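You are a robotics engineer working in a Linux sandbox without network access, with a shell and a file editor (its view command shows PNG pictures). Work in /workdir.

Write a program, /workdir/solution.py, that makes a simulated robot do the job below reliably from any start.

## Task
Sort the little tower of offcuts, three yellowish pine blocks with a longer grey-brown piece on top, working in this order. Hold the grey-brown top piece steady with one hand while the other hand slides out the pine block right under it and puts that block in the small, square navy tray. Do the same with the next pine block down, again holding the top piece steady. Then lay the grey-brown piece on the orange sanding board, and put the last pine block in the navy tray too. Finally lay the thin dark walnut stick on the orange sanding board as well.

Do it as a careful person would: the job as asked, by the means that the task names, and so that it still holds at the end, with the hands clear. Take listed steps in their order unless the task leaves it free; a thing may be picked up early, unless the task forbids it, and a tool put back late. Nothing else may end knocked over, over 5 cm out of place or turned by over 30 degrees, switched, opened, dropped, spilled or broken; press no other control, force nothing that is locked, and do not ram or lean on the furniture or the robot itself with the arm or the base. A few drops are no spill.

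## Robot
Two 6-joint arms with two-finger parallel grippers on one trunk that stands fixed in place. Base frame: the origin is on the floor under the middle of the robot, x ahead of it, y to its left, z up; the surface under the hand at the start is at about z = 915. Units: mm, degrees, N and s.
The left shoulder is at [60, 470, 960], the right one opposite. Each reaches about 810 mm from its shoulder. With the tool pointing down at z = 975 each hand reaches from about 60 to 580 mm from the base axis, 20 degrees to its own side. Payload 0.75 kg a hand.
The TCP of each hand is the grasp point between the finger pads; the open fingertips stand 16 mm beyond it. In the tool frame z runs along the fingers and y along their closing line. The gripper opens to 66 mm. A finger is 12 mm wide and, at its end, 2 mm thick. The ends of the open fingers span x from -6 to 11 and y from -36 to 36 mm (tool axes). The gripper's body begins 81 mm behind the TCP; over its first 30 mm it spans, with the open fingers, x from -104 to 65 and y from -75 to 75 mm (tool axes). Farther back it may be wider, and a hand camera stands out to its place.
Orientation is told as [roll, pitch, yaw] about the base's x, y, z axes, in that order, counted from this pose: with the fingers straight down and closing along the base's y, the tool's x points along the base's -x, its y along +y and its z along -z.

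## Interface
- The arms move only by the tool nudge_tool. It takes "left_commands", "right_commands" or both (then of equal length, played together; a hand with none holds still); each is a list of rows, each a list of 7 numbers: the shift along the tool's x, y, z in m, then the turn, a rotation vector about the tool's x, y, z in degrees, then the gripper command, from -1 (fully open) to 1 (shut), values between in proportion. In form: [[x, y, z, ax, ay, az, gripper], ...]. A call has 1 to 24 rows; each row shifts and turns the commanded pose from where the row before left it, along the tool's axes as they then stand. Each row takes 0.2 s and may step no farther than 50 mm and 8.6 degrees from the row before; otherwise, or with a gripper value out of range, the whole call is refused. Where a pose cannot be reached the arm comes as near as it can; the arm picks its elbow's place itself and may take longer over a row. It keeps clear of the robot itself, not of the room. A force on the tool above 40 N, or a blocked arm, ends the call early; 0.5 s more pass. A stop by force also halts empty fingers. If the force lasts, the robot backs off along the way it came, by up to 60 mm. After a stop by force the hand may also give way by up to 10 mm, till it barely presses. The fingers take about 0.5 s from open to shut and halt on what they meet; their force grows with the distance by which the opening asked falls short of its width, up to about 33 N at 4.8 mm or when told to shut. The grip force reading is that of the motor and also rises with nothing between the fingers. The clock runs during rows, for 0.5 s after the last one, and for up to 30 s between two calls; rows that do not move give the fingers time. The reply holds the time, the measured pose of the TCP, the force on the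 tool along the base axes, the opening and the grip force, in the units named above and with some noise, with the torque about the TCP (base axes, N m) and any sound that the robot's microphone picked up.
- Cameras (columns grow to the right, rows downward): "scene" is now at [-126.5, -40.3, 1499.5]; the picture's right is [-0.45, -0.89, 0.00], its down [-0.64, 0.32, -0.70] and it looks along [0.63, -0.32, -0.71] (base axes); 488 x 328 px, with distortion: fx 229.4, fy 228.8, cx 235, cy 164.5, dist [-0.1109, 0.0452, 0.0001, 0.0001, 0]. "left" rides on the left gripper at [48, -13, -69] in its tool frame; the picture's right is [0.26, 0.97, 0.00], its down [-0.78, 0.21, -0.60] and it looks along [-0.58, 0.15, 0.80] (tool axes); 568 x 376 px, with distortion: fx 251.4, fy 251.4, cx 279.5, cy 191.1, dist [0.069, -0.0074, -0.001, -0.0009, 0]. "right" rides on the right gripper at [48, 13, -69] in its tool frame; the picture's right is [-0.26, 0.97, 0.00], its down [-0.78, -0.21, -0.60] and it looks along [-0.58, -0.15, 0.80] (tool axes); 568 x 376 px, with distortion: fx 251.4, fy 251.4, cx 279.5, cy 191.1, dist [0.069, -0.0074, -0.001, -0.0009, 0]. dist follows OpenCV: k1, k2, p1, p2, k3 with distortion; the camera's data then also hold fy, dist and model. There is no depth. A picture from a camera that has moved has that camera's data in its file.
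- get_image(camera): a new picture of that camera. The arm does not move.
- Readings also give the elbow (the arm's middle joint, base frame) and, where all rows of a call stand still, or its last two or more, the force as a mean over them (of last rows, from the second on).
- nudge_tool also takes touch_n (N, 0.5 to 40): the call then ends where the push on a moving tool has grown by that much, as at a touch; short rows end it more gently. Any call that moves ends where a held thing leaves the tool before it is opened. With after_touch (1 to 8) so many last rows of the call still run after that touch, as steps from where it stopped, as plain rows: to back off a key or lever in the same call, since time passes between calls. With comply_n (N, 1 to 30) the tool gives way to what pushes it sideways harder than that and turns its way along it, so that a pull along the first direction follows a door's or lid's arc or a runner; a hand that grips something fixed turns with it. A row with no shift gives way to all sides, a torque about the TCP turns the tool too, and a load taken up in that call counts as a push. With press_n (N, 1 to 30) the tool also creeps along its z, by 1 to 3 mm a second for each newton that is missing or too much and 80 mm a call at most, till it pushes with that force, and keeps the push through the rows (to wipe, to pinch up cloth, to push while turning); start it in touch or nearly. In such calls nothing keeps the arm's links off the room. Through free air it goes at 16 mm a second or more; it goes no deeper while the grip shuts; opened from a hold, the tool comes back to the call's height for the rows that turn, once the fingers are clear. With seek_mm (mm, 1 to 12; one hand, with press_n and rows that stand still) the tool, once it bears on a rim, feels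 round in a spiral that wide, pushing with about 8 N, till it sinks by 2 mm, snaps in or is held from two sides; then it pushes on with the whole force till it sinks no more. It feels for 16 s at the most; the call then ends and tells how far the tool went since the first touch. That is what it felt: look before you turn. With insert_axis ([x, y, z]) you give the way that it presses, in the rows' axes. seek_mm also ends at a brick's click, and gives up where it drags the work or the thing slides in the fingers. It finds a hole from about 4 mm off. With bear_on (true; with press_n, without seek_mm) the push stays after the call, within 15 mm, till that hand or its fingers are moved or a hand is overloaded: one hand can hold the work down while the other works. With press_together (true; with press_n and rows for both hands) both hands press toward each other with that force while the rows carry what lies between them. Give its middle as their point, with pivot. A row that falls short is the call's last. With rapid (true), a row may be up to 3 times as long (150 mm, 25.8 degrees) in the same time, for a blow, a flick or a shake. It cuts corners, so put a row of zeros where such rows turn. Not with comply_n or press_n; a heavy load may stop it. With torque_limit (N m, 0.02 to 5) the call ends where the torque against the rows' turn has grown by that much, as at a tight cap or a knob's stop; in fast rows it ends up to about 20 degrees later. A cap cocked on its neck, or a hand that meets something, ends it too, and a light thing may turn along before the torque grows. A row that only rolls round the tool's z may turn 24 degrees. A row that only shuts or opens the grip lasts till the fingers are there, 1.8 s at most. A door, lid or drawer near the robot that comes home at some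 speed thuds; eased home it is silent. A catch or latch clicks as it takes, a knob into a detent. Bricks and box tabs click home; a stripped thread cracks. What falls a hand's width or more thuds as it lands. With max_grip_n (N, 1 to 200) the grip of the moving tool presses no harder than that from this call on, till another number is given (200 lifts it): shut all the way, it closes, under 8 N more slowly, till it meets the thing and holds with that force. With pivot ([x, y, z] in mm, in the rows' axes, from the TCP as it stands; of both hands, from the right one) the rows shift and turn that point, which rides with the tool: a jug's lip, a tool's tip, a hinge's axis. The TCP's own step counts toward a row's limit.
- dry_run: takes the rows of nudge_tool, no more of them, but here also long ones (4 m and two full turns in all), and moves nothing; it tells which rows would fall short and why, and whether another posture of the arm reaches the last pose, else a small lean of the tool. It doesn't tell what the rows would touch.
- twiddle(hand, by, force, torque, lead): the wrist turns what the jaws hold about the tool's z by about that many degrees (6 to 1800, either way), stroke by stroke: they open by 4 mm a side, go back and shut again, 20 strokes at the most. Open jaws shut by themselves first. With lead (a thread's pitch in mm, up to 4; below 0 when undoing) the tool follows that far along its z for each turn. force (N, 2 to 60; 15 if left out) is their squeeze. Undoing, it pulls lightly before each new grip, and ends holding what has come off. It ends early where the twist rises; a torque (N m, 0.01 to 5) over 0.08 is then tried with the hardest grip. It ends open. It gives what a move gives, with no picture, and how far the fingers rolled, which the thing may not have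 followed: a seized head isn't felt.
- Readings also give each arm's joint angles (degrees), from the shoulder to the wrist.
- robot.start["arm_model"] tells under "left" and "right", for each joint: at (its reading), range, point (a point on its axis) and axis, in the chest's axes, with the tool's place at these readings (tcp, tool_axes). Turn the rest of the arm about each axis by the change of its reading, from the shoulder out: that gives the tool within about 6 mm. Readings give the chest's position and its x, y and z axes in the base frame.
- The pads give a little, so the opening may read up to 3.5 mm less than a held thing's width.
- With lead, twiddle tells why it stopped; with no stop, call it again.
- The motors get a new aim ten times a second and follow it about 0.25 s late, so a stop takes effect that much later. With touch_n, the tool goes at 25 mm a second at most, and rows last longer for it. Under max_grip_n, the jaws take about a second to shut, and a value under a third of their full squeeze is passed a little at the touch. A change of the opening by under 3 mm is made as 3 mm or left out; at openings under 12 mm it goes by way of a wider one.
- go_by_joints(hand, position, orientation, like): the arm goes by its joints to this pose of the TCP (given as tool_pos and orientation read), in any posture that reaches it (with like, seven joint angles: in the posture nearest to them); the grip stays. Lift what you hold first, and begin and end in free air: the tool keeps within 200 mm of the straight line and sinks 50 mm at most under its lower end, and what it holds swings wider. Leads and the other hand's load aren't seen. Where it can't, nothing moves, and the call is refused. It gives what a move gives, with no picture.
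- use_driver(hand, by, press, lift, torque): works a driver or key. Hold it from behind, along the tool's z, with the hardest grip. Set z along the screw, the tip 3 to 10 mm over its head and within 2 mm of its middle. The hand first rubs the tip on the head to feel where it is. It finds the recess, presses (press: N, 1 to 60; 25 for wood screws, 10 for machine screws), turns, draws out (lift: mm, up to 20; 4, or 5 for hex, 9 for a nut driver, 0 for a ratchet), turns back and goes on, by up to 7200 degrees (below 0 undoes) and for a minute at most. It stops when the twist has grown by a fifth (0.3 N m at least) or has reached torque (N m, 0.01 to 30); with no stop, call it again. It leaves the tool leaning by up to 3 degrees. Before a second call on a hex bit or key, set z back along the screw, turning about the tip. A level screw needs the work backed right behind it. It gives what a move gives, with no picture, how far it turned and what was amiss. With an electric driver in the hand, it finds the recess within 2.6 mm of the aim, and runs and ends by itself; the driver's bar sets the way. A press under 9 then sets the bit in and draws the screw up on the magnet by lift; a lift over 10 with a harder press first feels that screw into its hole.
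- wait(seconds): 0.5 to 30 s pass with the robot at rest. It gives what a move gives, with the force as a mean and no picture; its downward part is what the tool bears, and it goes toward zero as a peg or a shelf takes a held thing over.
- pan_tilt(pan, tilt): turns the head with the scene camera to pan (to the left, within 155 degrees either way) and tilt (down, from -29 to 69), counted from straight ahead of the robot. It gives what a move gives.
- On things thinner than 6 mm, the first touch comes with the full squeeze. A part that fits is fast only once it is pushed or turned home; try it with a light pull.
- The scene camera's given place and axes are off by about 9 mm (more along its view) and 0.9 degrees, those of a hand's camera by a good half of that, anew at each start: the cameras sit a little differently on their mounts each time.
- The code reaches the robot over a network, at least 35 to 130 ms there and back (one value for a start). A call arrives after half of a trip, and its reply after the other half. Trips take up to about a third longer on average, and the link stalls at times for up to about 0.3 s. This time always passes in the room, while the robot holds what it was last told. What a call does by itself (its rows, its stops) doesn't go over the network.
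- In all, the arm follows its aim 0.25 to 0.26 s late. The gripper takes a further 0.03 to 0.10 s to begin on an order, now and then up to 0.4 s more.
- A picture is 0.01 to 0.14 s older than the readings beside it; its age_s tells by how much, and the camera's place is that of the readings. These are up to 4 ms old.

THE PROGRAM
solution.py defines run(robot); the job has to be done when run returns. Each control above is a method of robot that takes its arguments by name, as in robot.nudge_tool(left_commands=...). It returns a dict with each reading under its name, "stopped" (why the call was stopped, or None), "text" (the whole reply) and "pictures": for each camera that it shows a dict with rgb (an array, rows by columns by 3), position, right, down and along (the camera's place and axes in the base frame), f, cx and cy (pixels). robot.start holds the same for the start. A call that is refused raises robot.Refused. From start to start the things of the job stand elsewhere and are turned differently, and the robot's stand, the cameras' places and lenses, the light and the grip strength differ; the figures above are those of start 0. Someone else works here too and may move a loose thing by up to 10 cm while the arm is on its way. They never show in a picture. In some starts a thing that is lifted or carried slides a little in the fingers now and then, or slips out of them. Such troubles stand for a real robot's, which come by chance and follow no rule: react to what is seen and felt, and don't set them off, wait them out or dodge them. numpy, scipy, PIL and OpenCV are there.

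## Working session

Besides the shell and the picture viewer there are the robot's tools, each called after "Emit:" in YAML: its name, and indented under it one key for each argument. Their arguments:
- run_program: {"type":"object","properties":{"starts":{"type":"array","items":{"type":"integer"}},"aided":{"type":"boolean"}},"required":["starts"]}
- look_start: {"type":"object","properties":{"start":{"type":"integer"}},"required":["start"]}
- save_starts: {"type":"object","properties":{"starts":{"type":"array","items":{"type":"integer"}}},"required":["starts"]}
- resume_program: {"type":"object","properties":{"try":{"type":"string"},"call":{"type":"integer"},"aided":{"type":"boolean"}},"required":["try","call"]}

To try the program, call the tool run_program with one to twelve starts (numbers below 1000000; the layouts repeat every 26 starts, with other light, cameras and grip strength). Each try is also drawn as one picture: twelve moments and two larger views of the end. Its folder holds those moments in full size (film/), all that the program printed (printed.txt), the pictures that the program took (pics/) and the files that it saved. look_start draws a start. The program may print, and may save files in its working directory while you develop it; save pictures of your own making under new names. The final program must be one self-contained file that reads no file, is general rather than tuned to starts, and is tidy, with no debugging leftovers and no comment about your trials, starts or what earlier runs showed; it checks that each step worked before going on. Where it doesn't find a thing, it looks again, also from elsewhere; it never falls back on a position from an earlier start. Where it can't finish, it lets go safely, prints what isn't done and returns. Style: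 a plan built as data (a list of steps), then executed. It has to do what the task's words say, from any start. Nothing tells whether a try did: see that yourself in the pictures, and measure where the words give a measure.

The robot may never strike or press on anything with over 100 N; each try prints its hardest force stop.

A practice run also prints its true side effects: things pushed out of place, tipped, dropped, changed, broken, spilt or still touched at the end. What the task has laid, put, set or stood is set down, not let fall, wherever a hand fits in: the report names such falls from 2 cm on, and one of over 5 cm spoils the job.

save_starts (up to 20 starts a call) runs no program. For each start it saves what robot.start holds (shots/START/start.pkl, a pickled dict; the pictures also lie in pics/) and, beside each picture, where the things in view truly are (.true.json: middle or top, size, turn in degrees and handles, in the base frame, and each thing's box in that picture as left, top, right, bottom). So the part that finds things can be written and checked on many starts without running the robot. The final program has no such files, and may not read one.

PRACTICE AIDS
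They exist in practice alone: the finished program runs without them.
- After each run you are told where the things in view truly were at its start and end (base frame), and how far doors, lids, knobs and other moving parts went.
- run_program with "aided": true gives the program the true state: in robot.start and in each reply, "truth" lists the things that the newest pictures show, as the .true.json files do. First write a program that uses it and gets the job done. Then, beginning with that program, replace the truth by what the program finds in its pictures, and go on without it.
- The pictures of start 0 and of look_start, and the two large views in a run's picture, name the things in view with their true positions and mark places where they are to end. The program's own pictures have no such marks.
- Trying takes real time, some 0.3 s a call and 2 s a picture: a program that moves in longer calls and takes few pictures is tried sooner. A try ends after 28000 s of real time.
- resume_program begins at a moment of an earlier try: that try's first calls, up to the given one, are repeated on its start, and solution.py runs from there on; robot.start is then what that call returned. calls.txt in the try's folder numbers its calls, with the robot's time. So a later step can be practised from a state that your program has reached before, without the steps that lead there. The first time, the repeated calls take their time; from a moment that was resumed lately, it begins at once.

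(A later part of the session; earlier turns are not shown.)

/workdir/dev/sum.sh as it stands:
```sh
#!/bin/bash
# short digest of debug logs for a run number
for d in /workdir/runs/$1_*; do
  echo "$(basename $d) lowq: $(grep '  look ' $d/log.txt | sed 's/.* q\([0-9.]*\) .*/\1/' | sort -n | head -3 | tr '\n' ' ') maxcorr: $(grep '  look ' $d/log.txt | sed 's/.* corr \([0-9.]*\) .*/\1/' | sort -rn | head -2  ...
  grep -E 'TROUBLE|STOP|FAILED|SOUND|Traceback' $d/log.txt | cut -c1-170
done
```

Emit:
run_program:
  starts: [1041,1042,1047,1048,1050,1051,1052,1053,1054,1056,1062,1063]

```text
start 1041: the program ran to its end; ended at 557 s after 365 calls; force stops 0; side effects: none; picture: runs/025_start1041/film.png
truly, at the start (base frame, mm): grey offcut middle [370.0, 50.0, 966.0], turned -90.0 degrees; pine offcut middle [370.0, 50.0, 951.0], turned -90.0 degrees; small navy tray top [518.0, 129.0, 918.0], turned -167.0 degrees; pine offcut middle [370.0, 50.0, 934.0], turned -90.0 degrees; orange sanding board middle [557.0, -156.0, 924.0], turned -14.0 degrees; pine offcut middle [370.0, 50.0, 921.0], turned -90.0 degrees; short walnut trim middle [394.0, -275.0, 920.0], turned 43.0 degrees; small navy tray middle [518.0, 129.0, 942.0], turned -167.0 degrees; thin side template middle [410.0, 392.0, 919.0], turned -94.0 degrees
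truly, at the end (base frame, mm): grey offcut middle [532.0, -143.0, 939.0], turned -118.0 degrees; pine offcut middle [529.0, 130.0, 928.0], turned -30.0 degrees; small navy tray top [529.0, 130.0, 918.0], turned -167.0 degrees; pine offcut middle [530.0, 130.0, 944.0], turned -48.0 degrees; orange sanding board middle [557.0, -156.0, 924.0], turned -14.0 degrees; pine offcut middle [531.0, 130.0, 958.0], turned -36.0 degrees; short walnut trim middle [578.0, -197.0, 938.0], turned 47.0 degrees; thin side template middle [410.0, 392.0, 919.0], turned -94.0 degrees; drill chuck middle [422.0, 642.0, 1100.0], turned to 0.0 degrees (shut 0.0, open 360.0); cordless drill middle [501.0, 684.0, 1048.0], turned 28.0 degrees
truly, parts that move: drill chuck turns from 0 (shut) to 360 (open) degrees: 0 at the start, 0 to 0 on the way, 0 at the end; drill trigger slides from 0 (shut) to 8 (open) mm: -0 at the start, -0 to -0 on the way, -0 at the end; pack two release button slides from 0 (shut) to 4 (open) mm: -0 at the start, -0 to -0 on the way, -0 at the end; nailer safety nose slides from 0 (shut) to 6 (open) mm: -0 at the start, -0 to -0 on the way, -0 at the end; pack three release button slides from 0 (shut) to 4 (open) mm: -0 at the start, -0 to -0 on the way, -0 at the end; nailer trigger slides from 0 (shut) to 7 (open) mm: -0 at the start, -0 to -0 on the way, -0 at the end
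The job is done.

start 1042: the program ran to its end; ended at 530 s after 299 calls; force stops 0; side effects: none; picture: runs/025_start1042/film.png
truly, at the start (base frame, mm): grey offcut middle [420.0, 0.0, 966.0], turned -90.0 degrees; pine offcut middle [420.0, 0.0, 951.0], turned -90.0 degrees; small navy tray top [579.0, 60.0, 918.0], turned 1.0 degrees; pine offcut middle [420.0, 0.0, 934.0], turned -90.0 degrees; orange sanding board middle [670.0, -190.0, 924.0], turned -20.0 degrees; pine offcut middle [420.0, 0.0, 921.0], turned -90.0 degrees; short walnut trim middle [453.0, -205.0, 920.0], turned -78.0 degrees; small navy tray middle [579.0, 60.0, 942.0], turned 1.0 degrees; thin side template middle [460.0, 342.0, 919.0], turned -94.0 degrees
truly, at the end (base frame, mm): grey offcut middle [663.0, -173.0, 939.0], turned -140.0 degrees; pine offcut middle [583.0, 52.0, 928.0], turned -8.0 degrees; small navy tray top [579.0, 60.0, 918.0], turned 1.0 degrees; pine offcut middle [584.0, 53.0, 944.0], turned -38.0 degrees; orange sanding board middle [670.0, -190.0, 924.0], turned -20.0 degrees; pine offcut middle [583.0, 53.0, 958.0], turned -38.0 degrees; short walnut trim middle [690.0, -230.0, 938.0], turned 40.0 degrees; drill chuck middle [472.0, 592.0, 1100.0], turned to 0.0 degrees (shut 0.0, open 360.0); thin side template middle [460.0, 342.0, 919.0], turned -94.0 degrees; trim router middle [400.0, 726.0, 1071.0], turned -78.0 degrees; pack two release button middle [513.0, 614.0, 948.0], slid to -0.0 (shut 0.0, open 4.0); cordless drill middle [551.0, 634.0, 1048.0], turned 28.0 degrees; battery pack middle [400.0, 726.0, 940.0], turned -78.0 degrees
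truly, parts that move: drill chuck turns from 0 (shut) to 360 (open) degrees: 0 at the start, 0 to 0 on the way, 0 at the end; router bit turns from 0 (shut) to 360 (open) degrees: 0 at the start, 0 to 0 on the way, 0 at the end; router switch slides from 0 (shut) to 12 (open) mm: 0 at the start, 0 to 0 on the way, 0 at the end; pack two release button slides from 0 (shut) to 4 (open) mm: -0 at the start, -0 to -0 on the way, -0 at the end; drill trigger slides from 0 (shut) to 8 (open) mm: -0 at the start, -0 to -0 on the way, -0 at the end; pack three release button slides from 0 (shut) to 4 (open) mm: -0 at the start, -0 to -0 on the way, -0 at the end
The job is done.

start 1047: the program ran to its end; ended at 502 s after 309 calls; force stops 0; side effects: none; picture: runs/025_start1047/film.png
truly, at the start (base frame, mm): grey offcut middle [420.0, 100.0, 966.0], turned -90.0 degrees; pine offcut middle [420.0, 100.0, 951.0], turned -90.0 degrees; small navy tray top [593.0, 174.0, 918.0], turned -165.0 degrees; pine offcut middle [420.0, 100.0, 934.0], turned -90.0 degrees; orange sanding board middle [623.0, -55.0, 924.0], turned 90.0 degrees; pine offcut middle [420.0, 100.0, 921.0], turned -90.0 degrees; short walnut trim middle [357.0, -180.0, 920.0], turned 130.0 degrees; small navy tray middle [593.0, 174.0, 942.0], turned -165.0 degrees; thin side template middle [460.0, 442.0, 919.0], turned -94.0 degrees
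truly, at the end (base frame, mm): grey offcut middle [603.0, -53.0, 939.0], turned -143.0 degrees; pine offcut middle [593.0, 172.0, 928.0], turned -29.0 degrees; pine offcut middle [594.0, 171.0, 944.0], turned -47.0 degrees; orange sanding board middle [623.0, -55.0, 924.0], turned 90.0 degrees; pine offcut middle [593.0, 171.0, 958.0], turned -29.0 degrees; short walnut trim middle [655.0, -87.0, 938.0], turned -158.0 degrees; thin side template middle [460.0, 442.0, 919.0], turned -94.0 degrees
truly, parts that move: drill chuck turns from 0 (shut) to 360 (open) degrees: 0 at the start, 0 to 0 on the way, 0 at the end; nailer safety nose slides from 0 (shut) to 6 (open) mm: -0 at the start, -0 to -0 on the way, -0 at the end; pack three release button slides from 0 (shut) to 4 (open) mm: -0 at the start, -0 to -0 on the way, -0 at the end; pack two release button slides from 0 (shut) to 4 (open) mm: -0 at the start, -0 to -0 on the way, -0 at the end; nailer trigger slides from 0 (shut) to 7 (open) mm: -0 at the start, -0 to -0 on the way, -0 at the end; drill trigger slides from 0 (shut) to 8 (open) mm: -0 at the start, -0 to -0 on the way, -0 at the end
The job is done.

start 1048: the program ran to its end; ended at 578 s after 317 calls; force stops 0; side effects: none; picture: runs/025_start1048/film.png
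truly, at the start (base frame, mm): grey offcut middle [420.0, 0.0, 966.0], turned -90.0 degrees; pine offcut middle [420.0, 0.0, 951.0], turned -90.0 degrees; pine offcut middle [420.0, 0.0, 934.0], turned -90.0 degrees; orange sanding board middle [694.0, -203.0, 924.0], turned 81.0 degrees; pine offcut middle [420.0, 0.0, 921.0], turned -90.0 degrees; short walnut trim middle [333.0, -225.0, 920.0], turned -81.0 degrees; drill chuck middle [472.0, 592.0, 1100.0], turned to 0.0 degrees (shut 0.0, open 360.0); router switch middle [347.0, 732.0, 1023.0], slid to 0.0 (shut 0.0, open 12.0); trim router middle [400.0, 726.0, 1071.0], turned -78.0 degrees; thin side template middle [460.0, 342.0, 919.0], turned -94.0 degrees; cordless drill middle [551.0, 634.0, 1048.0], turned 28.0 degrees; pack two release button middle [513.0, 614.0, 948.0], slid to -0.0 (shut 0.0, open 4.0); battery pack middle [400.0, 726.0, 940.0], turned -78.0 degrees; battery pack middle [560.0, 639.0, 940.0], turned 28.0 degrees; brad nailer middle [709.0, 539.0, 1072.0], turned 115.0 degrees; nailer trigger middle [710.0, 538.0, 1081.0], slid to -0.0 (shut 0.0, open 7.0)
truly, at the end (base frame, mm): grey offcut middle [670.0, -195.0, 939.0], turned -156.0 degrees; pine offcut middle [583.0, 32.0, 928.0], turned -40.0 degrees; pine offcut middle [581.0, 34.0, 944.0], turned -16.0 degrees; orange sanding board middle [694.0, -203.0, 924.0], turned 81.0 degrees; pine offcut middle [581.0, 36.0, 958.0], turned -40.0 degrees; short walnut trim middle [716.0, -242.0, 938.0], turned -172.0 degrees; drill chuck middle [472.0, 592.0, 1100.0], turned to 0.0 degrees (shut 0.0, open 360.0); thin side template middle [460.0, 342.0, 919.0], turned -94.0 degrees; trim router middle [400.0, 726.0, 1071.0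], turned -78.0 degrees; pack two release button middle [513.0, 614.0, 948.0], slid to -0.0 (shut 0.0, open 4.0); cordless drill middle [551.0, 634.0, 1048.0], turned 28.0 degrees; battery pack middle [400.0, 726.0, 940.0], turned -78.0 degrees
truly, parts that move: drill chuck turns from 0 (shut) to 360 (open) degrees: 0 at the start, 0 to 0 on the way, 0 at the end; router switch slides from 0 (shut) to 12 (open) mm: 0 at the start, 0 to 0 on the way, 0 at the end; pack two release button slides from 0 (shut) to 4 (open) mm: -0 at the start, -0 to -0 on the way, -0 at the end; nailer trigger slides from 0 (shut) to 7 (open) mm: -0 at the start, -0 to -0 on the way, -0 at the end; drill trigger slides from 0 (shut) to 8 (open) mm: -0 at the start, -0 to -0 on the way, -0 at the end
The job is done.

start 1050: the program ran to its end; ended at 499 s after 308 calls; force stops 0; side effects: none; picture: runs/025_start1050/film.png
truly, at the start (base frame, mm): grey offcut middle [370.0, -50.0, 966.0], turned -90.0 degrees; pine offcut middle [370.0, -50.0, 951.0], turned -90.0 degrees; small navy tray top [519.0, 25.0, 918.0], turned 102.0 degrees; pine offcut middle [370.0, -50.0, 934.0], turned -90.0 degrees; orange sanding board middle [509.0, -239.0, 924.0], turned -127.0 degrees; pine offcut middle [370.0, -50.0, 921.0], turned -90.0 degrees; short walnut trim middle [293.0, -373.0, 920.0], turned 152.0 degrees; drill chuck middle [422.0, 542.0, 1100.0], turned to 0.0 degrees (shut 0.0, open 360.0); router bit middle [349.0, 682.0, 1152.0], turned to 0.0 degrees (shut 0.0, open 360.0); trim router middle [350.0, 676.0, 1071.0], turned -78.0 degrees; router switch middle [297.0, 682.0, 1023.0], slid to 0.0 (shut 0.0, open 12.0); cordless drill middle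 [501.0, 584.0, 1048.0], turned 28.0 degrees; pack two release button middle [463.0, 564.0, 948.0], slid to -0.0 (shut 0.0, open 4.0); battery pack middle [350.0, 676.0, 940.0], turned -78.0 degrees; thin side template middle [410.0, 292.0, 919.0], turned -94.0 degrees; battery pack middle [510.0, 589.0, 940.0], turned 28.0 degrees
truly, at the end (base frame, mm): grey offcut middle [524.0, -214.0, 939.0], turned 148.0 degrees; pine offcut middle [524.0, 24.0, 928.0], turned -79.0 degrees; small navy tray top [523.0, 26.0, 918.0], turned 102.0 degrees; pine offcut middle [527.0, 28.0, 944.0], turned -43.0 degrees; orange sanding board middle [509.0, -239.0, 924.0], turned -127.0 degrees; pine offcut middle [526.0, 28.0, 958.0], turned -55.0 degrees; short walnut trim middle [502.0, -265.0, 938.0], turned 162.0 degrees; drill chuck middle [422.0, 542.0, 1100.0], turned to 0.0 degrees (shut 0.0, open 360.0); trim router middle [350.0, 676.0, 1071.0], turned -78.0 degrees; thin side template middle [410.0, 292.0, 919.0], turned -94.0 degrees; cordless drill middle [501.0, 584.0, 1048.0], turned 28.0 degrees; pack two release button middle [463.0, 564.0, 948.0], slid to -0.0 (shut 0.0, open 4.0); battery pack middle [350.0, 676.0, 940.0], turned -78.0 degrees; battery pack middle [510.0, 589.0, 940.0], turned 28.0 degrees
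truly, parts that move: drill chuck turns from 0 (shut) to 360 (open) degrees: 0 at the start, 0 to 0 on the way, 0 at the end; router bit turns from 0 (shut) to 360 (open) degrees: 0 at the start, 0 to 0 on the way, 0 at the end; router switch slides from 0 (shut) to 12 (open) mm: 0 at the start, 0 to 0 on the way, 0 at the end; pack two release button slides from 0 (shut) to 4 (open) mm: -0 at the start, -0 to -0 on the way, -0 at the end; drill trigger slides from 0 (shut) to 8 (open) mm: -0 at the start, -0 to -0 on the way, -0 at the end; nailer trigger slides from 0 (shut) to 7 (open) mm: -0 at the start, -0 to -0 on the way, -0 at the end
The job is done.

start 1051: the program ran to its end; ended at 524 s after 300 calls; force stops 0; side effects: none; picture: runs/025_start1051/film.png
truly, at the start (base frame, mm): grey offcut middle [370.0, -50.0, 966.0], turned -90.0 degrees; pine offcut middle [370.0, -50.0, 951.0], turned -90.0 degrees; small navy tray top [532.0, 20.0, 918.0], turned -102.0 degrees; pine offcut middle [370.0, -50.0, 934.0], turned -90.0 degrees; orange sanding board middle [601.0, -202.0, 924.0], turned -72.0 degrees; pine offcut middle [370.0, -50.0, 921.0], turned -90.0 degrees; short walnut trim middle [374.0, -148.0, 920.0], turned -173.0 degrees; drill chuck middle [422.0, 542.0, 1100.0], turned to 0.0 degrees (shut 0.0, open 360.0); router bit middle [349.0, 682.0, 1152.0], turned to 0.0 degrees (shut 0.0, open 360.0); trim router middle [350.0, 676.0, 1071.0], turned -78.0 degrees; router switch middle [297.0, 682.0, 1023.0], slid to 0.0 (shut 0.0, open 12.0); cordless drill middle [501.0, 584.0, 1048.0], turned 28.0 degrees; pack two release button middle [463.0, 564.0, 948.0], slid to -0.0 (shut 0.0, open 4.0); battery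 pack middle [350.0, 676.0, 940.0], turned -78.0 degrees; thin side template middle [410.0, 292.0, 919.0], turned -94.0 degrees; battery pack middle [510.0, 589.0, 940.0], turned 28.0 degrees
truly, at the end (base frame, mm): grey offcut middle [589.0, -177.0, 939.0], turned -154.0 degrees; pine offcut middle [534.0, 21.0, 928.0], turned -13.0 degrees; small navy tray top [532.0, 20.0, 918.0], turned -102.0 degrees; pine offcut middle [534.0, 21.0, 944.0], turned -37.0 degrees; orange sanding board middle [601.0, -202.0, 924.0], turned -72.0 degrees; pine offcut middle [533.0, 21.0, 958.0], turned -43.0 degrees; short walnut trim middle [613.0, -227.0, 938.0], turned -154.0 degrees; drill chuck middle [422.0, 542.0, 1100.0], turned to 0.0 degrees (shut 0.0, open 360.0); thin side template middle [410.0, 292.0, 919.0], turned -94.0 degrees; trim router middle [350.0, 676.0, 1071.0], turned -78.0 degrees; cordless drill middle [501.0, 584.0, 1048.0], turned 28.0 degrees; pack two release button middle [463.0, 564.0, 948.0], slid to -0.0 (shut 0.0, open 4.0); battery pack middle [350.0, 676.0, 940.0], turned -78.0 degrees; battery pack middle [510.0, 589.0, 940.0], turned 28.0 degrees; brad nailer middle [659.0, 490.0, 1072.0], turned 115.0 degrees
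truly, parts that move: drill chuck turns from 0 (shut) to 360 (open) degrees: 0 at the start, 0 to 0 on the way, 0 at the end; router bit turns from 0 (shut) to 360 (open) degrees: 0 at the start, 0 to 0 on the way, 0 at the end; router switch slides from 0 (shut) to 12 (open) mm: 0 at the start, 0 to 0 on the way, 0 at the end; pack two release button slides from 0 (shut) to 4 (open) mm: -0 at the start, -0 to -0 on the way, -0 at the end; nailer safety nose slides from 0 (shut) to 6 (open) mm: -0 at the start, -0 to -0 on the way, -0 at the end; drill trigger slides from 0 (shut) to 8 (open) mm: -0 at the start, -0 to -0 on the way, -0 at the end; nailer trigger slides from 0 (shut) to 7 (open) mm: -0 at the start, -0 to -0 on the way, -0 at the end
The job is done.

start 1052: the program ran to its end; ended at 506 s after 299 calls; force stops 0; side effects: none; picture: runs/025_start1052/film.png
truly, at the start (base frame, mm): grey offcut middle [370.0, 0.0, 966.0], turned -90.0 degrees; pine offcut middle [370.0, 0.0, 951.0], turned -90.0 degrees; small navy tray top [536.0, -12.0, 918.0], turned 74.0 degrees; pine offcut middle [370.0, 0.0, 934.0], turned -90.0 degrees; orange sanding board middle [586.0, -224.0, 924.0], turned -8.0 degrees; pine offcut middle [370.0, 0.0, 921.0], turned -90.0 degrees; short walnut trim middle [399.0, -329.0, 920.0], turned -168.0 degrees; drill chuck middle [422.0, 592.0, 1100.0], turned to 0.0 degrees (shut 0.0, open 360.0); cordless drill middle [501.0, 634.0, 1048.0], turned 28.0 degrees; trim router middle [350.0, 726.0, 1071.0], turned -78.0 degrees; thin side template middle [410.0, 342.0, 919.0], turned -94.0 degrees; router switch middle [297.0, 732.0, 1023.0], slid to 0.0 (shut 0.0, open 12.0); pack two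 release button middle [463.0, 614.0, 948.0], slid to -0.0 (shut 0.0, open 4.0); battery pack middle [350.0, 726.0, 940.0], turned -78.0 degrees; battery pack middle [510.0, 639.0, 940.0], turned 28.0 degrees; brad nailer middle [659.0, 539.0, 1072.0], turned 115.0 degrees
truly, at the end (base frame, mm): grey offcut middle [558.0, -214.0, 939.0], turned -110.0 degrees; pine offcut middle [537.0, -10.0, 928.0], turned -16.0 degrees; small navy tray top [536.0, -12.0, 918.0], turned 74.0 degrees; pine offcut middle [535.0, -15.0, 944.0], turned -40.0 degrees; orange sanding board middle [586.0, -224.0, 924.0], turned -8.0 degrees; pine offcut middle [536.0, -14.0, 958.0], turned -46.0 degrees; short walnut trim middle [613.0, -260.0, 938.0], turned -125.0 degrees; thin side template middle [410.0, 342.0, 919.0], turned -94.0 degrees; cordless drill middle [501.0, 634.0, 1048.0], turned 28.0 degrees; pack two release button middle [463.0, 614.0, 948.0], slid to -0.0 (shut 0.0, open 4.0); battery pack middle [510.0, 639.0, 940.0], turned 28.0 degrees
truly, parts that move: drill chuck turns from 0 (shut) to 360 (open) degrees: 0 at the start, 0 to 0 on the way, 0 at the end; router switch slides from 0 (shut) to 12 (open) mm: 0 at the start, 0 to 0 on the way, 0 at the end; pack two release button slides from 0 (shut) to 4 (open) mm: -0 at the start, -0 to -0 on the way, -0 at the end; drill trigger slides from 0 (shut) to 8 (open) mm: -0 at the start, -0 to -0 on the way, -0 at the end; nailer safety nose slides from 0 (shut) to 6 (open) mm: -0 at the start, -0 to -0 on the way, -0 at the end; pack three release button slides from 0 (shut) to 4 (open) mm: -0 at the start, -0 to -0 on the way, -0 at the end; nailer trigger slides from 0 (shut) to 7 (open) mm: -0 at the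 start, -0 to -0 on the way, -0 at the end
The job is done.

start 1053: the program ran to its end; ended at 499 s after 316 calls; force stops 0; side effects: none; picture: runs/025_start1053/film.png
truly, at the start (base frame, mm): grey offcut middle [370.0, 0.0, 966.0], turned -90.0 degrees; pine offcut middle [370.0, 0.0, 951.0], turned -90.0 degrees; small navy tray top [542.0, 53.0, 918.0], turned 167.0 degrees; pine offcut middle [370.0, 0.0, 934.0], turned -90.0 degrees; orange sanding board middle [617.0, -154.0, 924.0], turned 106.0 degrees; pine offcut middle [370.0, 0.0, 921.0], turned -90.0 degrees; short walnut trim middle [353.0, -126.0, 920.0], turned 82.0 degrees; small navy tray middle [542.0, 53.0, 942.0], turned 167.0 degrees; thin side template middle [410.0, 342.0, 919.0], turned -94.0 degrees
truly, at the end (base frame, mm): grey offcut middle [603.0, -129.0, 939.0], turned -151.0 degrees; pine offcut middle [544.0, 50.0, 928.0], turned -11.0 degrees; small navy tray top [542.0, 53.0, 918.0], turned 167.0 degrees; pine offcut middle [544.0, 50.0, 944.0], turned -29.0 degrees; orange sanding board middle [617.0, -154.0, 924.0], turned 106.0 degrees; pine offcut middle [544.0, 49.0, 958.0], turned -41.0 degrees; short walnut trim middle [640.0, -189.0, 938.0], turned 30.0 degrees; thin side template middle [410.0, 342.0, 919.0], turned -94.0 degrees; trim router middle [350.0, 726.0, 1071.0], turned -78.0 degrees; cordless drill middle [501.0, 634.0, 1048.0], turned 28.0 degrees; pack two release button middle [463.0, 614.0, 948.0], slid to -0.0 (shut 0.0, open 4.0); battery pack middle [350.0, 726.0, 940.0], turned -78.0 degrees; battery pack middle [510.0, 639.0, 940.0], turned 28.0 degrees
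truly, parts that move: pack two release button slides from 0 (shut) to 4 (open) mm: -0 at the start, -0 to -0 on the way, -0 at the end; drill chuck turns from 0 (shut) to 360 (open) degrees: 0 at the start, 0 to 0 on the way, 0 at the end; drill trigger slides from 0 (shut) to 8 (open) mm: -0 at the start, -0 to -0 on the way, -0 at the end; pack three release button slides from 0 (shut) to 4 (open) mm: -0 at the start, -0 to -0 on the way, -0 at the end; nailer trigger slides from 0 (shut) to 7 (open) mm: -0 at the start, -0 to -0 on the way, -0 at the end
The job is done.

start 1054: the program ran to its end; ended at 489 s after 290 calls; force stops 0; side effects: none; picture: runs/025_start1054/film.png
truly, at the start (base frame, mm): grey offcut middle [370.0, -50.0, 966.0], turned -90.0 degrees; pine offcut middle [370.0, -50.0, 951.0], turned -90.0 degrees; pine offcut middle [370.0, -50.0, 934.0], turned -90.0 degrees; orange sanding board middle [514.0, -188.0, 924.0], turned 5.0 degrees; pine offcut middle [370.0, -50.0, 921.0], turned -90.0 degrees; short walnut trim middle [317.0, -309.0, 920.0], turned -165.0 degrees; drill chuck middle [422.0, 542.0, 1100.0], turned to 0.0 degrees (shut 0.0, open 360.0); trim router middle [350.0, 676.0, 1071.0], turned -78.0 degrees; router switch middle [297.0, 682.0, 1023.0], slid to 0.0 (shut 0.0, open 12.0); cordless drill middle [501.0, 584.0, 1048.0], turned 28.0 degrees; pack two release button middle [463.0, 564.0, 948.0], slid to -0.0 (shut 0.0, open 4.0); battery pack middle [350.0, 676.0, 940.0], turned -78.0 degrees; thin side template middle [410.0, 292.0, 919.0], turned -94.0 degrees; battery pack middle [510.0, 589.0, 940.0], turned 28.0 degrees; brad nailer middle [659.0, 489.0, 1072.0], turned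 115.0 degrees; nailer trigger middle [660.0, 488.0, 1081.0], slid to -0.0 (shut 0.0, open 7.0)
truly, at the end (base frame, mm): grey offcut middle [487.0, -189.0, 939.0], turned -89.0 degrees; pine offcut middle [546.0, 22.0, 928.0], turned -79.0 degrees; pine offcut middle [546.0, 22.0, 944.0], turned -42.0 degrees; orange sanding board middle [514.0, -188.0, 924.0], turned 5.0 degrees; pine offcut middle [546.0, 23.0, 958.0], turned -30.0 degrees; short walnut trim middle [552.0, -212.0, 938.0], turned -104.0 degrees; drill chuck middle [422.0, 542.0, 1100.0], turned to 0.0 degrees (shut 0.0, open 360.0); thin side template middle [410.0, 292.0, 919.0], turned -94.0 degrees; cordless drill middle [501.0, 584.0, 1048.0], turned 28.0 degrees; pack two release button middle [463.0, 564.0, 948.0], slid to -0.0 (shut 0.0, open 4.0); battery pack middle [350.0, 676.0, 940.0], turned -78.0 degrees; battery pack middle [510.0, 589.0, 940.0], turned 28.0 degrees; brad nailer middle [659.0, 489.0, 1072.0], turned 115.0 degrees
truly, parts that move: drill chuck turns from 0 (shut) to 360 (open) degrees: 0 at the start, 0 to 0 on the way, 0 at the end; router switch slides from 0 (shut) to 12 (open) mm: 0 at the start, 0 to 0 on the way, 0 at the end; pack two release button slides from 0 (shut) to 4 (open) mm: -0 at the start, -0 to -0 on the way, -0 at the end; nailer trigger slides from 0 (shut) to 7 (open) mm: -0 at the start, -0 to -0 on the way, -0 at the end; nailer safety nose slides from 0 (shut) to 6 (open) mm: -0 at the start, -0 to -0 on the way, -0 at the end; pack three release button slides from 0 (shut) to 4 (open) mm: -0 at the start, -0 to -0 on the way, -0 at the end; drill trigger slides from 0 (shut) to 8 (open) mm: -0 at the start, -0 to -0 on the way,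 -0 at the end
The job is done.

start 1056: the program ran to its end; ended at 547 s after 335 calls; force stops 0; side effects: none; picture: runs/025_start1056/film.png
truly, at the start (base frame, mm): grey offcut middle [420.0, 0.0, 966.0], turned -90.0 degrees; pine offcut middle [420.0, 0.0, 951.0], turned -90.0 degrees; small navy tray top [553.0, 62.0, 918.0], turned -94.0 degrees; pine offcut middle [420.0, 0.0, 934.0], turned -90.0 degrees; orange sanding board middle [682.0, -188.0, 924.0], turned 162.0 degrees; pine offcut middle [420.0, 0.0, 921.0], turned -90.0 degrees; short walnut trim middle [499.0, -241.0, 920.0], turned 172.0 degrees; small navy tray middle [553.0, 62.0, 942.0], turned -94.0 degrees; thin side template middle [460.0, 342.0, 919.0], turned -94.0 degrees
truly, at the end (base frame, mm): grey offcut middle [691.0, -169.0, 939.0], turned -156.0 degrees; pine offcut middle [560.0, 57.0, 928.0], turned -46.0 degrees; pine offcut middle [560.0, 57.0, 944.0], turned -33.0 degrees; orange sanding board middle [682.0, -188.0, 924.0], turned 162.0 degrees; pine offcut middle [558.0, 57.0, 958.0], turned -39.0 degrees; short walnut trim middle [688.0, -231.0, 938.0], turned -155.0 degrees; thin side template middle [460.0, 342.0, 919.0], turned -94.0 degrees; drill trigger middle [533.0, 624.0, 1055.0], slid to -0.0 (shut 0.0, open 8.0); cordless drill middle [551.0, 634.0, 1048.0], turned 28.0 degrees; pack two release button middle [513.0, 614.0, 948.0], slid to -0.0 (shut 0.0, open 4.0)
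truly, parts that move: drill chuck turns from 0 (shut) to 360 (open) degrees: 0 at the start, 0 to 0 on the way, 0 at the end; drill trigger slides from 0 (shut) to 8 (open) mm: -0 at the start, -0 to -0 on the way, -0 at the end; pack two release button slides from 0 (shut) to 4 (open) mm: -0 at the start, -0 to -0 on the way, -0 at the end; nailer safety nose slides from 0 (shut) to 6 (open) mm: -0 at the start, -0 to -0 on the way, -0 at the end; pack three release button slides from 0 (shut) to 4 (open) mm: -0 at the start, -0 to -0 on the way, -0 at the end; nailer trigger slides from 0 (shut) to 7 (open) mm: -0 at the start, -0 to -0 on the way, -0 at the end
The job is done.

start 1062: the program ran to its end; ended at 580 s after 354 calls; force stops 1, the hardest at 40 N; side effects: none; picture: runs/025_start1062/film.png
truly, at the start (base frame, mm): grey offcut middle [420.0, 0.0, 966.0], turned -90.0 degrees; pine offcut middle [420.0, 0.0, 951.0], turned -90.0 degrees; small navy tray top [525.0, 83.0, 918.0], turned -82.0 degrees; pine offcut middle [420.0, 0.0, 934.0], turned -90.0 degrees; orange sanding board middle [608.0, -211.0, 924.0], turned 87.0 degrees; pine offcut middle [420.0, 0.0, 921.0], turned -90.0 degrees; short walnut trim middle [369.0, -151.0, 920.0], turned 153.0 degrees; small navy tray middle [525.0, 83.0, 942.0], turned -82.0 degrees; thin side template middle [460.0, 342.0, 919.0], turned -94.0 degrees
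truly, at the end (base frame, mm): grey offcut middle [603.0, -183.0, 939.0], turned -170.0 degrees; pine offcut middle [559.0, 84.0, 928.0], turned -80.0 degrees; pine offcut middle [559.0, 82.0, 944.0], turned -13.0 degrees; orange sanding board middle [608.0, -211.0, 924.0], turned 87.0 degrees; pine offcut middle [557.0, 83.0, 958.0], turned -38.0 degrees; short walnut trim middle [617.0, -253.0, 938.0], turned -171.0 degrees; thin side template middle [460.0, 342.0, 919.0], turned -94.0 degrees; router switch middle [347.0, 732.0, 1023.0], slid to 0.0 (shut 0.0, open 12.0); trim router middle [400.0, 726.0, 1071.0], turned -78.0 degrees; pack two release button middle [513.0, 614.0, 948.0], slid to -0.0 (shut 0.0, open 4.0); cordless drill middle [551.0, 634.0, 1048.0], turned 28.0 degrees; battery pack middle [400.0, 726.0, 940.0], turned -78.0 degrees
truly, parts that move: drill chuck turns from 0 (shut) to 360 (open) degrees: 0 at the start, 0 to 0 on the way, 0 at the end; router bit turns from 0 (shut) to 360 (open) degrees: 0 at the start, 0 to 0 on the way, 0 at the end; pack two release button slides from 0 (shut) to 4 (open) mm: -0 at the start, -0 to -0 on the way, -0 at the end; router switch slides from 0 (shut) to 12 (open) mm: 0 at the start, 0 to 0 on the way, 0 at the end; drill trigger slides from 0 (shut) to 8 (open) mm: -0 at the start, -0 to -0 on the way, -0 at the end; pack three release button slides from 0 (shut) to 4 (open) mm: -0 at the start, -0 to -0 on the way, -0 at the end
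Setback: it did not work to have the tray near its own place.
The job is done.

start 1063: the program ran to its end; ended at 592 s after 323 calls; force stops 5, the hardest at 40 N; side effects: none; picture: runs/025_start1063/film.png
truly, at the start (base frame, mm): grey offcut middle [370.0, -50.0, 966.0], turned -90.0 degrees; pine offcut middle [370.0, -50.0, 951.0], turned -90.0 degrees; small navy tray top [599.0, 23.0, 918.0], turned 175.0 degrees; pine offcut middle [370.0, -50.0, 934.0], turned -90.0 degrees; orange sanding board middle [629.0, -188.0, 924.0], turned -106.0 degrees; pine offcut middle [370.0, -50.0, 921.0], turned -90.0 degrees; short walnut trim middle [299.0, -194.0, 920.0], turned 144.0 degrees; drill chuck middle [422.0, 542.0, 1100.0], turned to 0.0 degrees (shut 0.0, open 360.0); drill trigger middle [483.0, 574.0, 1055.0], slid to -0.0 (shut 0.0, open 8.0); trim router middle [350.0, 676.0, 1071.0], turned -78.0 degrees; router switch middle [297.0, 682.0, 1023.0], slid to 0.0 (shut 0.0, open 12.0); cordless drill middle [501.0, 584.0, 1048.0], turned 28.0 degrees; pack two release button middle [463.0, 564.0, 948.0], slid to -0.0 (shut 0.0, open 4.0); battery pack middle [350.0, 676.0, 940.0], turned -78.0 degrees; thin side template middle [410.0, 292.0, 919.0], turned -94.0 degrees; battery pack middle [510.0, 589.0, 940.0], turned 28.0 degrees
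truly, at the end (base frame, mm): grey offcut middle [630.0, -159.0, 939.0], turned 176.0 degrees; pine offcut middle [596.0, 17.0, 928.0], turned -37.0 degrees; small navy tray top [599.0, 23.0, 918.0], turned 175.0 degrees; pine offcut middle [596.0, 17.0, 944.0], turned -34.0 degrees; orange sanding board middle [629.0, -188.0, 924.0], turned -106.0 degrees; pine offcut middle [595.0, 14.0, 958.0], turned -40.0 degrees; short walnut trim middle [629.0, -229.0, 938.0], turned 177.0 degrees; drill chuck middle [422.0, 542.0, 1100.0], turned to 0.0 degrees (shut 0.0, open 360.0); trim router middle [350.0, 676.0, 1071.0], turned -78.0 degrees; thin side template middle [410.0, 292.0, 919.0], turned -94.0 degrees; cordless drill middle [501.0, 584.0, 1048.0], turned 28.0 degrees; pack two release button middle [463.0, 564.0, 948.0], slid to -0.0 (shut 0.0, open 4.0); battery pack middle [350.0, 676.0, 940.0], turned -78.0 degrees; battery pack middle [510.0, 589.0, 940.0], turned 28.0 degrees; brad nailer middle [659.0, 490.0, 1072.0], turned 115.0 degrees; nailer trigger middle [660.0, 488.0, 1081.0], slid to -0.0 (shut 0.0, open 7.0)
truly, parts that move: drill chuck turns from 0 (shut) to 360 (open) degrees: 0 at the start, 0 to 0 on the way, 0 at the end; drill trigger slides from 0 (shut) to 8 (open) mm: -0 at the start, -0 to -0 on the way, -0 at the end; router switch slides from 0 (shut) to 12 (open) mm: 0 at the start, 0 to 0 on the way, 0 at the end; pack two release button slides from 0 (shut) to 4 (open) mm: -0 at the start, -0 to -0 on the way, -0 at the end; nailer safety nose slides from 0 (shut) to 6 (open) mm: -0 at the start, -0 to -0 on the way, -0 at the end; pack three release button slides from 0 (shut) to 4 (open) mm: -0 at the start, -0 to -0 on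 the way, -0 at the end; nailer trigger slides from 0 (shut) to 7 (open) mm: -0 at the start, -0 to -0 on the way, -0 at the end
Setback: the left arm was stopped (stopped in row 9 (left hand): the force on the tool passed its limit at 40 N (the readings are from after the stop); the commanded pose is now the measured one).
The job is done.
```

```bash
cd /workdir; dev/sum.sh 025
```

```text
025_start1041 lowq: 0.79 0.79 0.80  maxcorr: 5.8 4.9  drops: 0 minworth: 5.6 pushes: 1
025_start1042 lowq: 0.79 0.83 0.83  maxcorr: 7.4 5.9  drops: 0 minworth: -0.4 pushes: 0
025_start1047 lowq: 0.57 0.66 0.73  maxcorr: 8.9 3.6  drops: 0 minworth: 4.9 pushes: 0
025_start1048 lowq: 0.60 0.73 0.80  maxcorr: 9.7 7.9  drops: 10 minworth: -2.3 pushes: 0
025_start1050 lowq: 0.78 0.79 0.85  maxcorr: 11.3 8.4  drops: 0 minworth: 1.7 pushes: 1
025_start1051 lowq: 0.69 0.75 0.76  maxcorr: 9.9 8.3  drops: 0 minworth: -0.6 pushes: 0
025_start1052 lowq: 0.79 0.81 0.81  maxcorr: 4.7 2.6  drops: 0 minworth: -1.1 pushes: 0
025_start1053 lowq: 0.79 0.80 0.80  maxcorr: 5.2 5.1  drops: 0 minworth: 2.0 pushes: 0
025_start1054 lowq: 0.77 0.78 0.79  maxcorr: 21.0 8.3  drops: 0 minworth: 1.1 pushes: 0
025_start1056 lowq: 0.73 0.76 0.77  maxcorr: 5.8 4.9  drops: 5 minworth: 2.0 pushes: 1
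025_start1062 lowq: 0.76 0.78 0.80  maxcorr: 12.4 6.3  drops: 0 minworth: 1.7 pushes: 3
[133 222s] STOP nudge_tool stopped in row 3 (left hand): the force on the tool passed its limit at 40 N (the readings are from after the stop); the commanded pose is now 
025_start1063 lowq: 0.78 0.78 0.80  maxcorr: 7.3 3.0  drops: 15 minworth: -3.9 pushes: 0
[106 235s] STOP nudge_tool stopped in row 7 (left hand): the force on the tool passed its limit at 40 N (the readings are from after the stop); the commanded pose is now 
[111 242s] STOP nudge_tool stopped in row 7 (left hand): the force on the tool passed its limit at 40 N (the readings are from after the stop); the commanded pose is now 
[113 244s] STOP nudge_tool stopped in row 6 (left hand): the force on the tool passed its limit at 40 N (the readings are from after the stop); the commanded pose is now 
[115 248s] STOP nudge_tool stopped in row 9 (left hand): the force on the tool passed its limit at 40 N (the readings are from after the stop); the commanded pose is now 
[115 248s] TROUBLE in lay left navy tray : the left arm was stopped (stopped in row 9 (left hand): the force on the tool passed its limit at 40 N (the readings are from a
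[120 255s] STOP nudge_tool stopped in row 3 (left hand): the force on the tool passed its limit at 40 N (the readings are from after the stop); the commanded pose is now 
```

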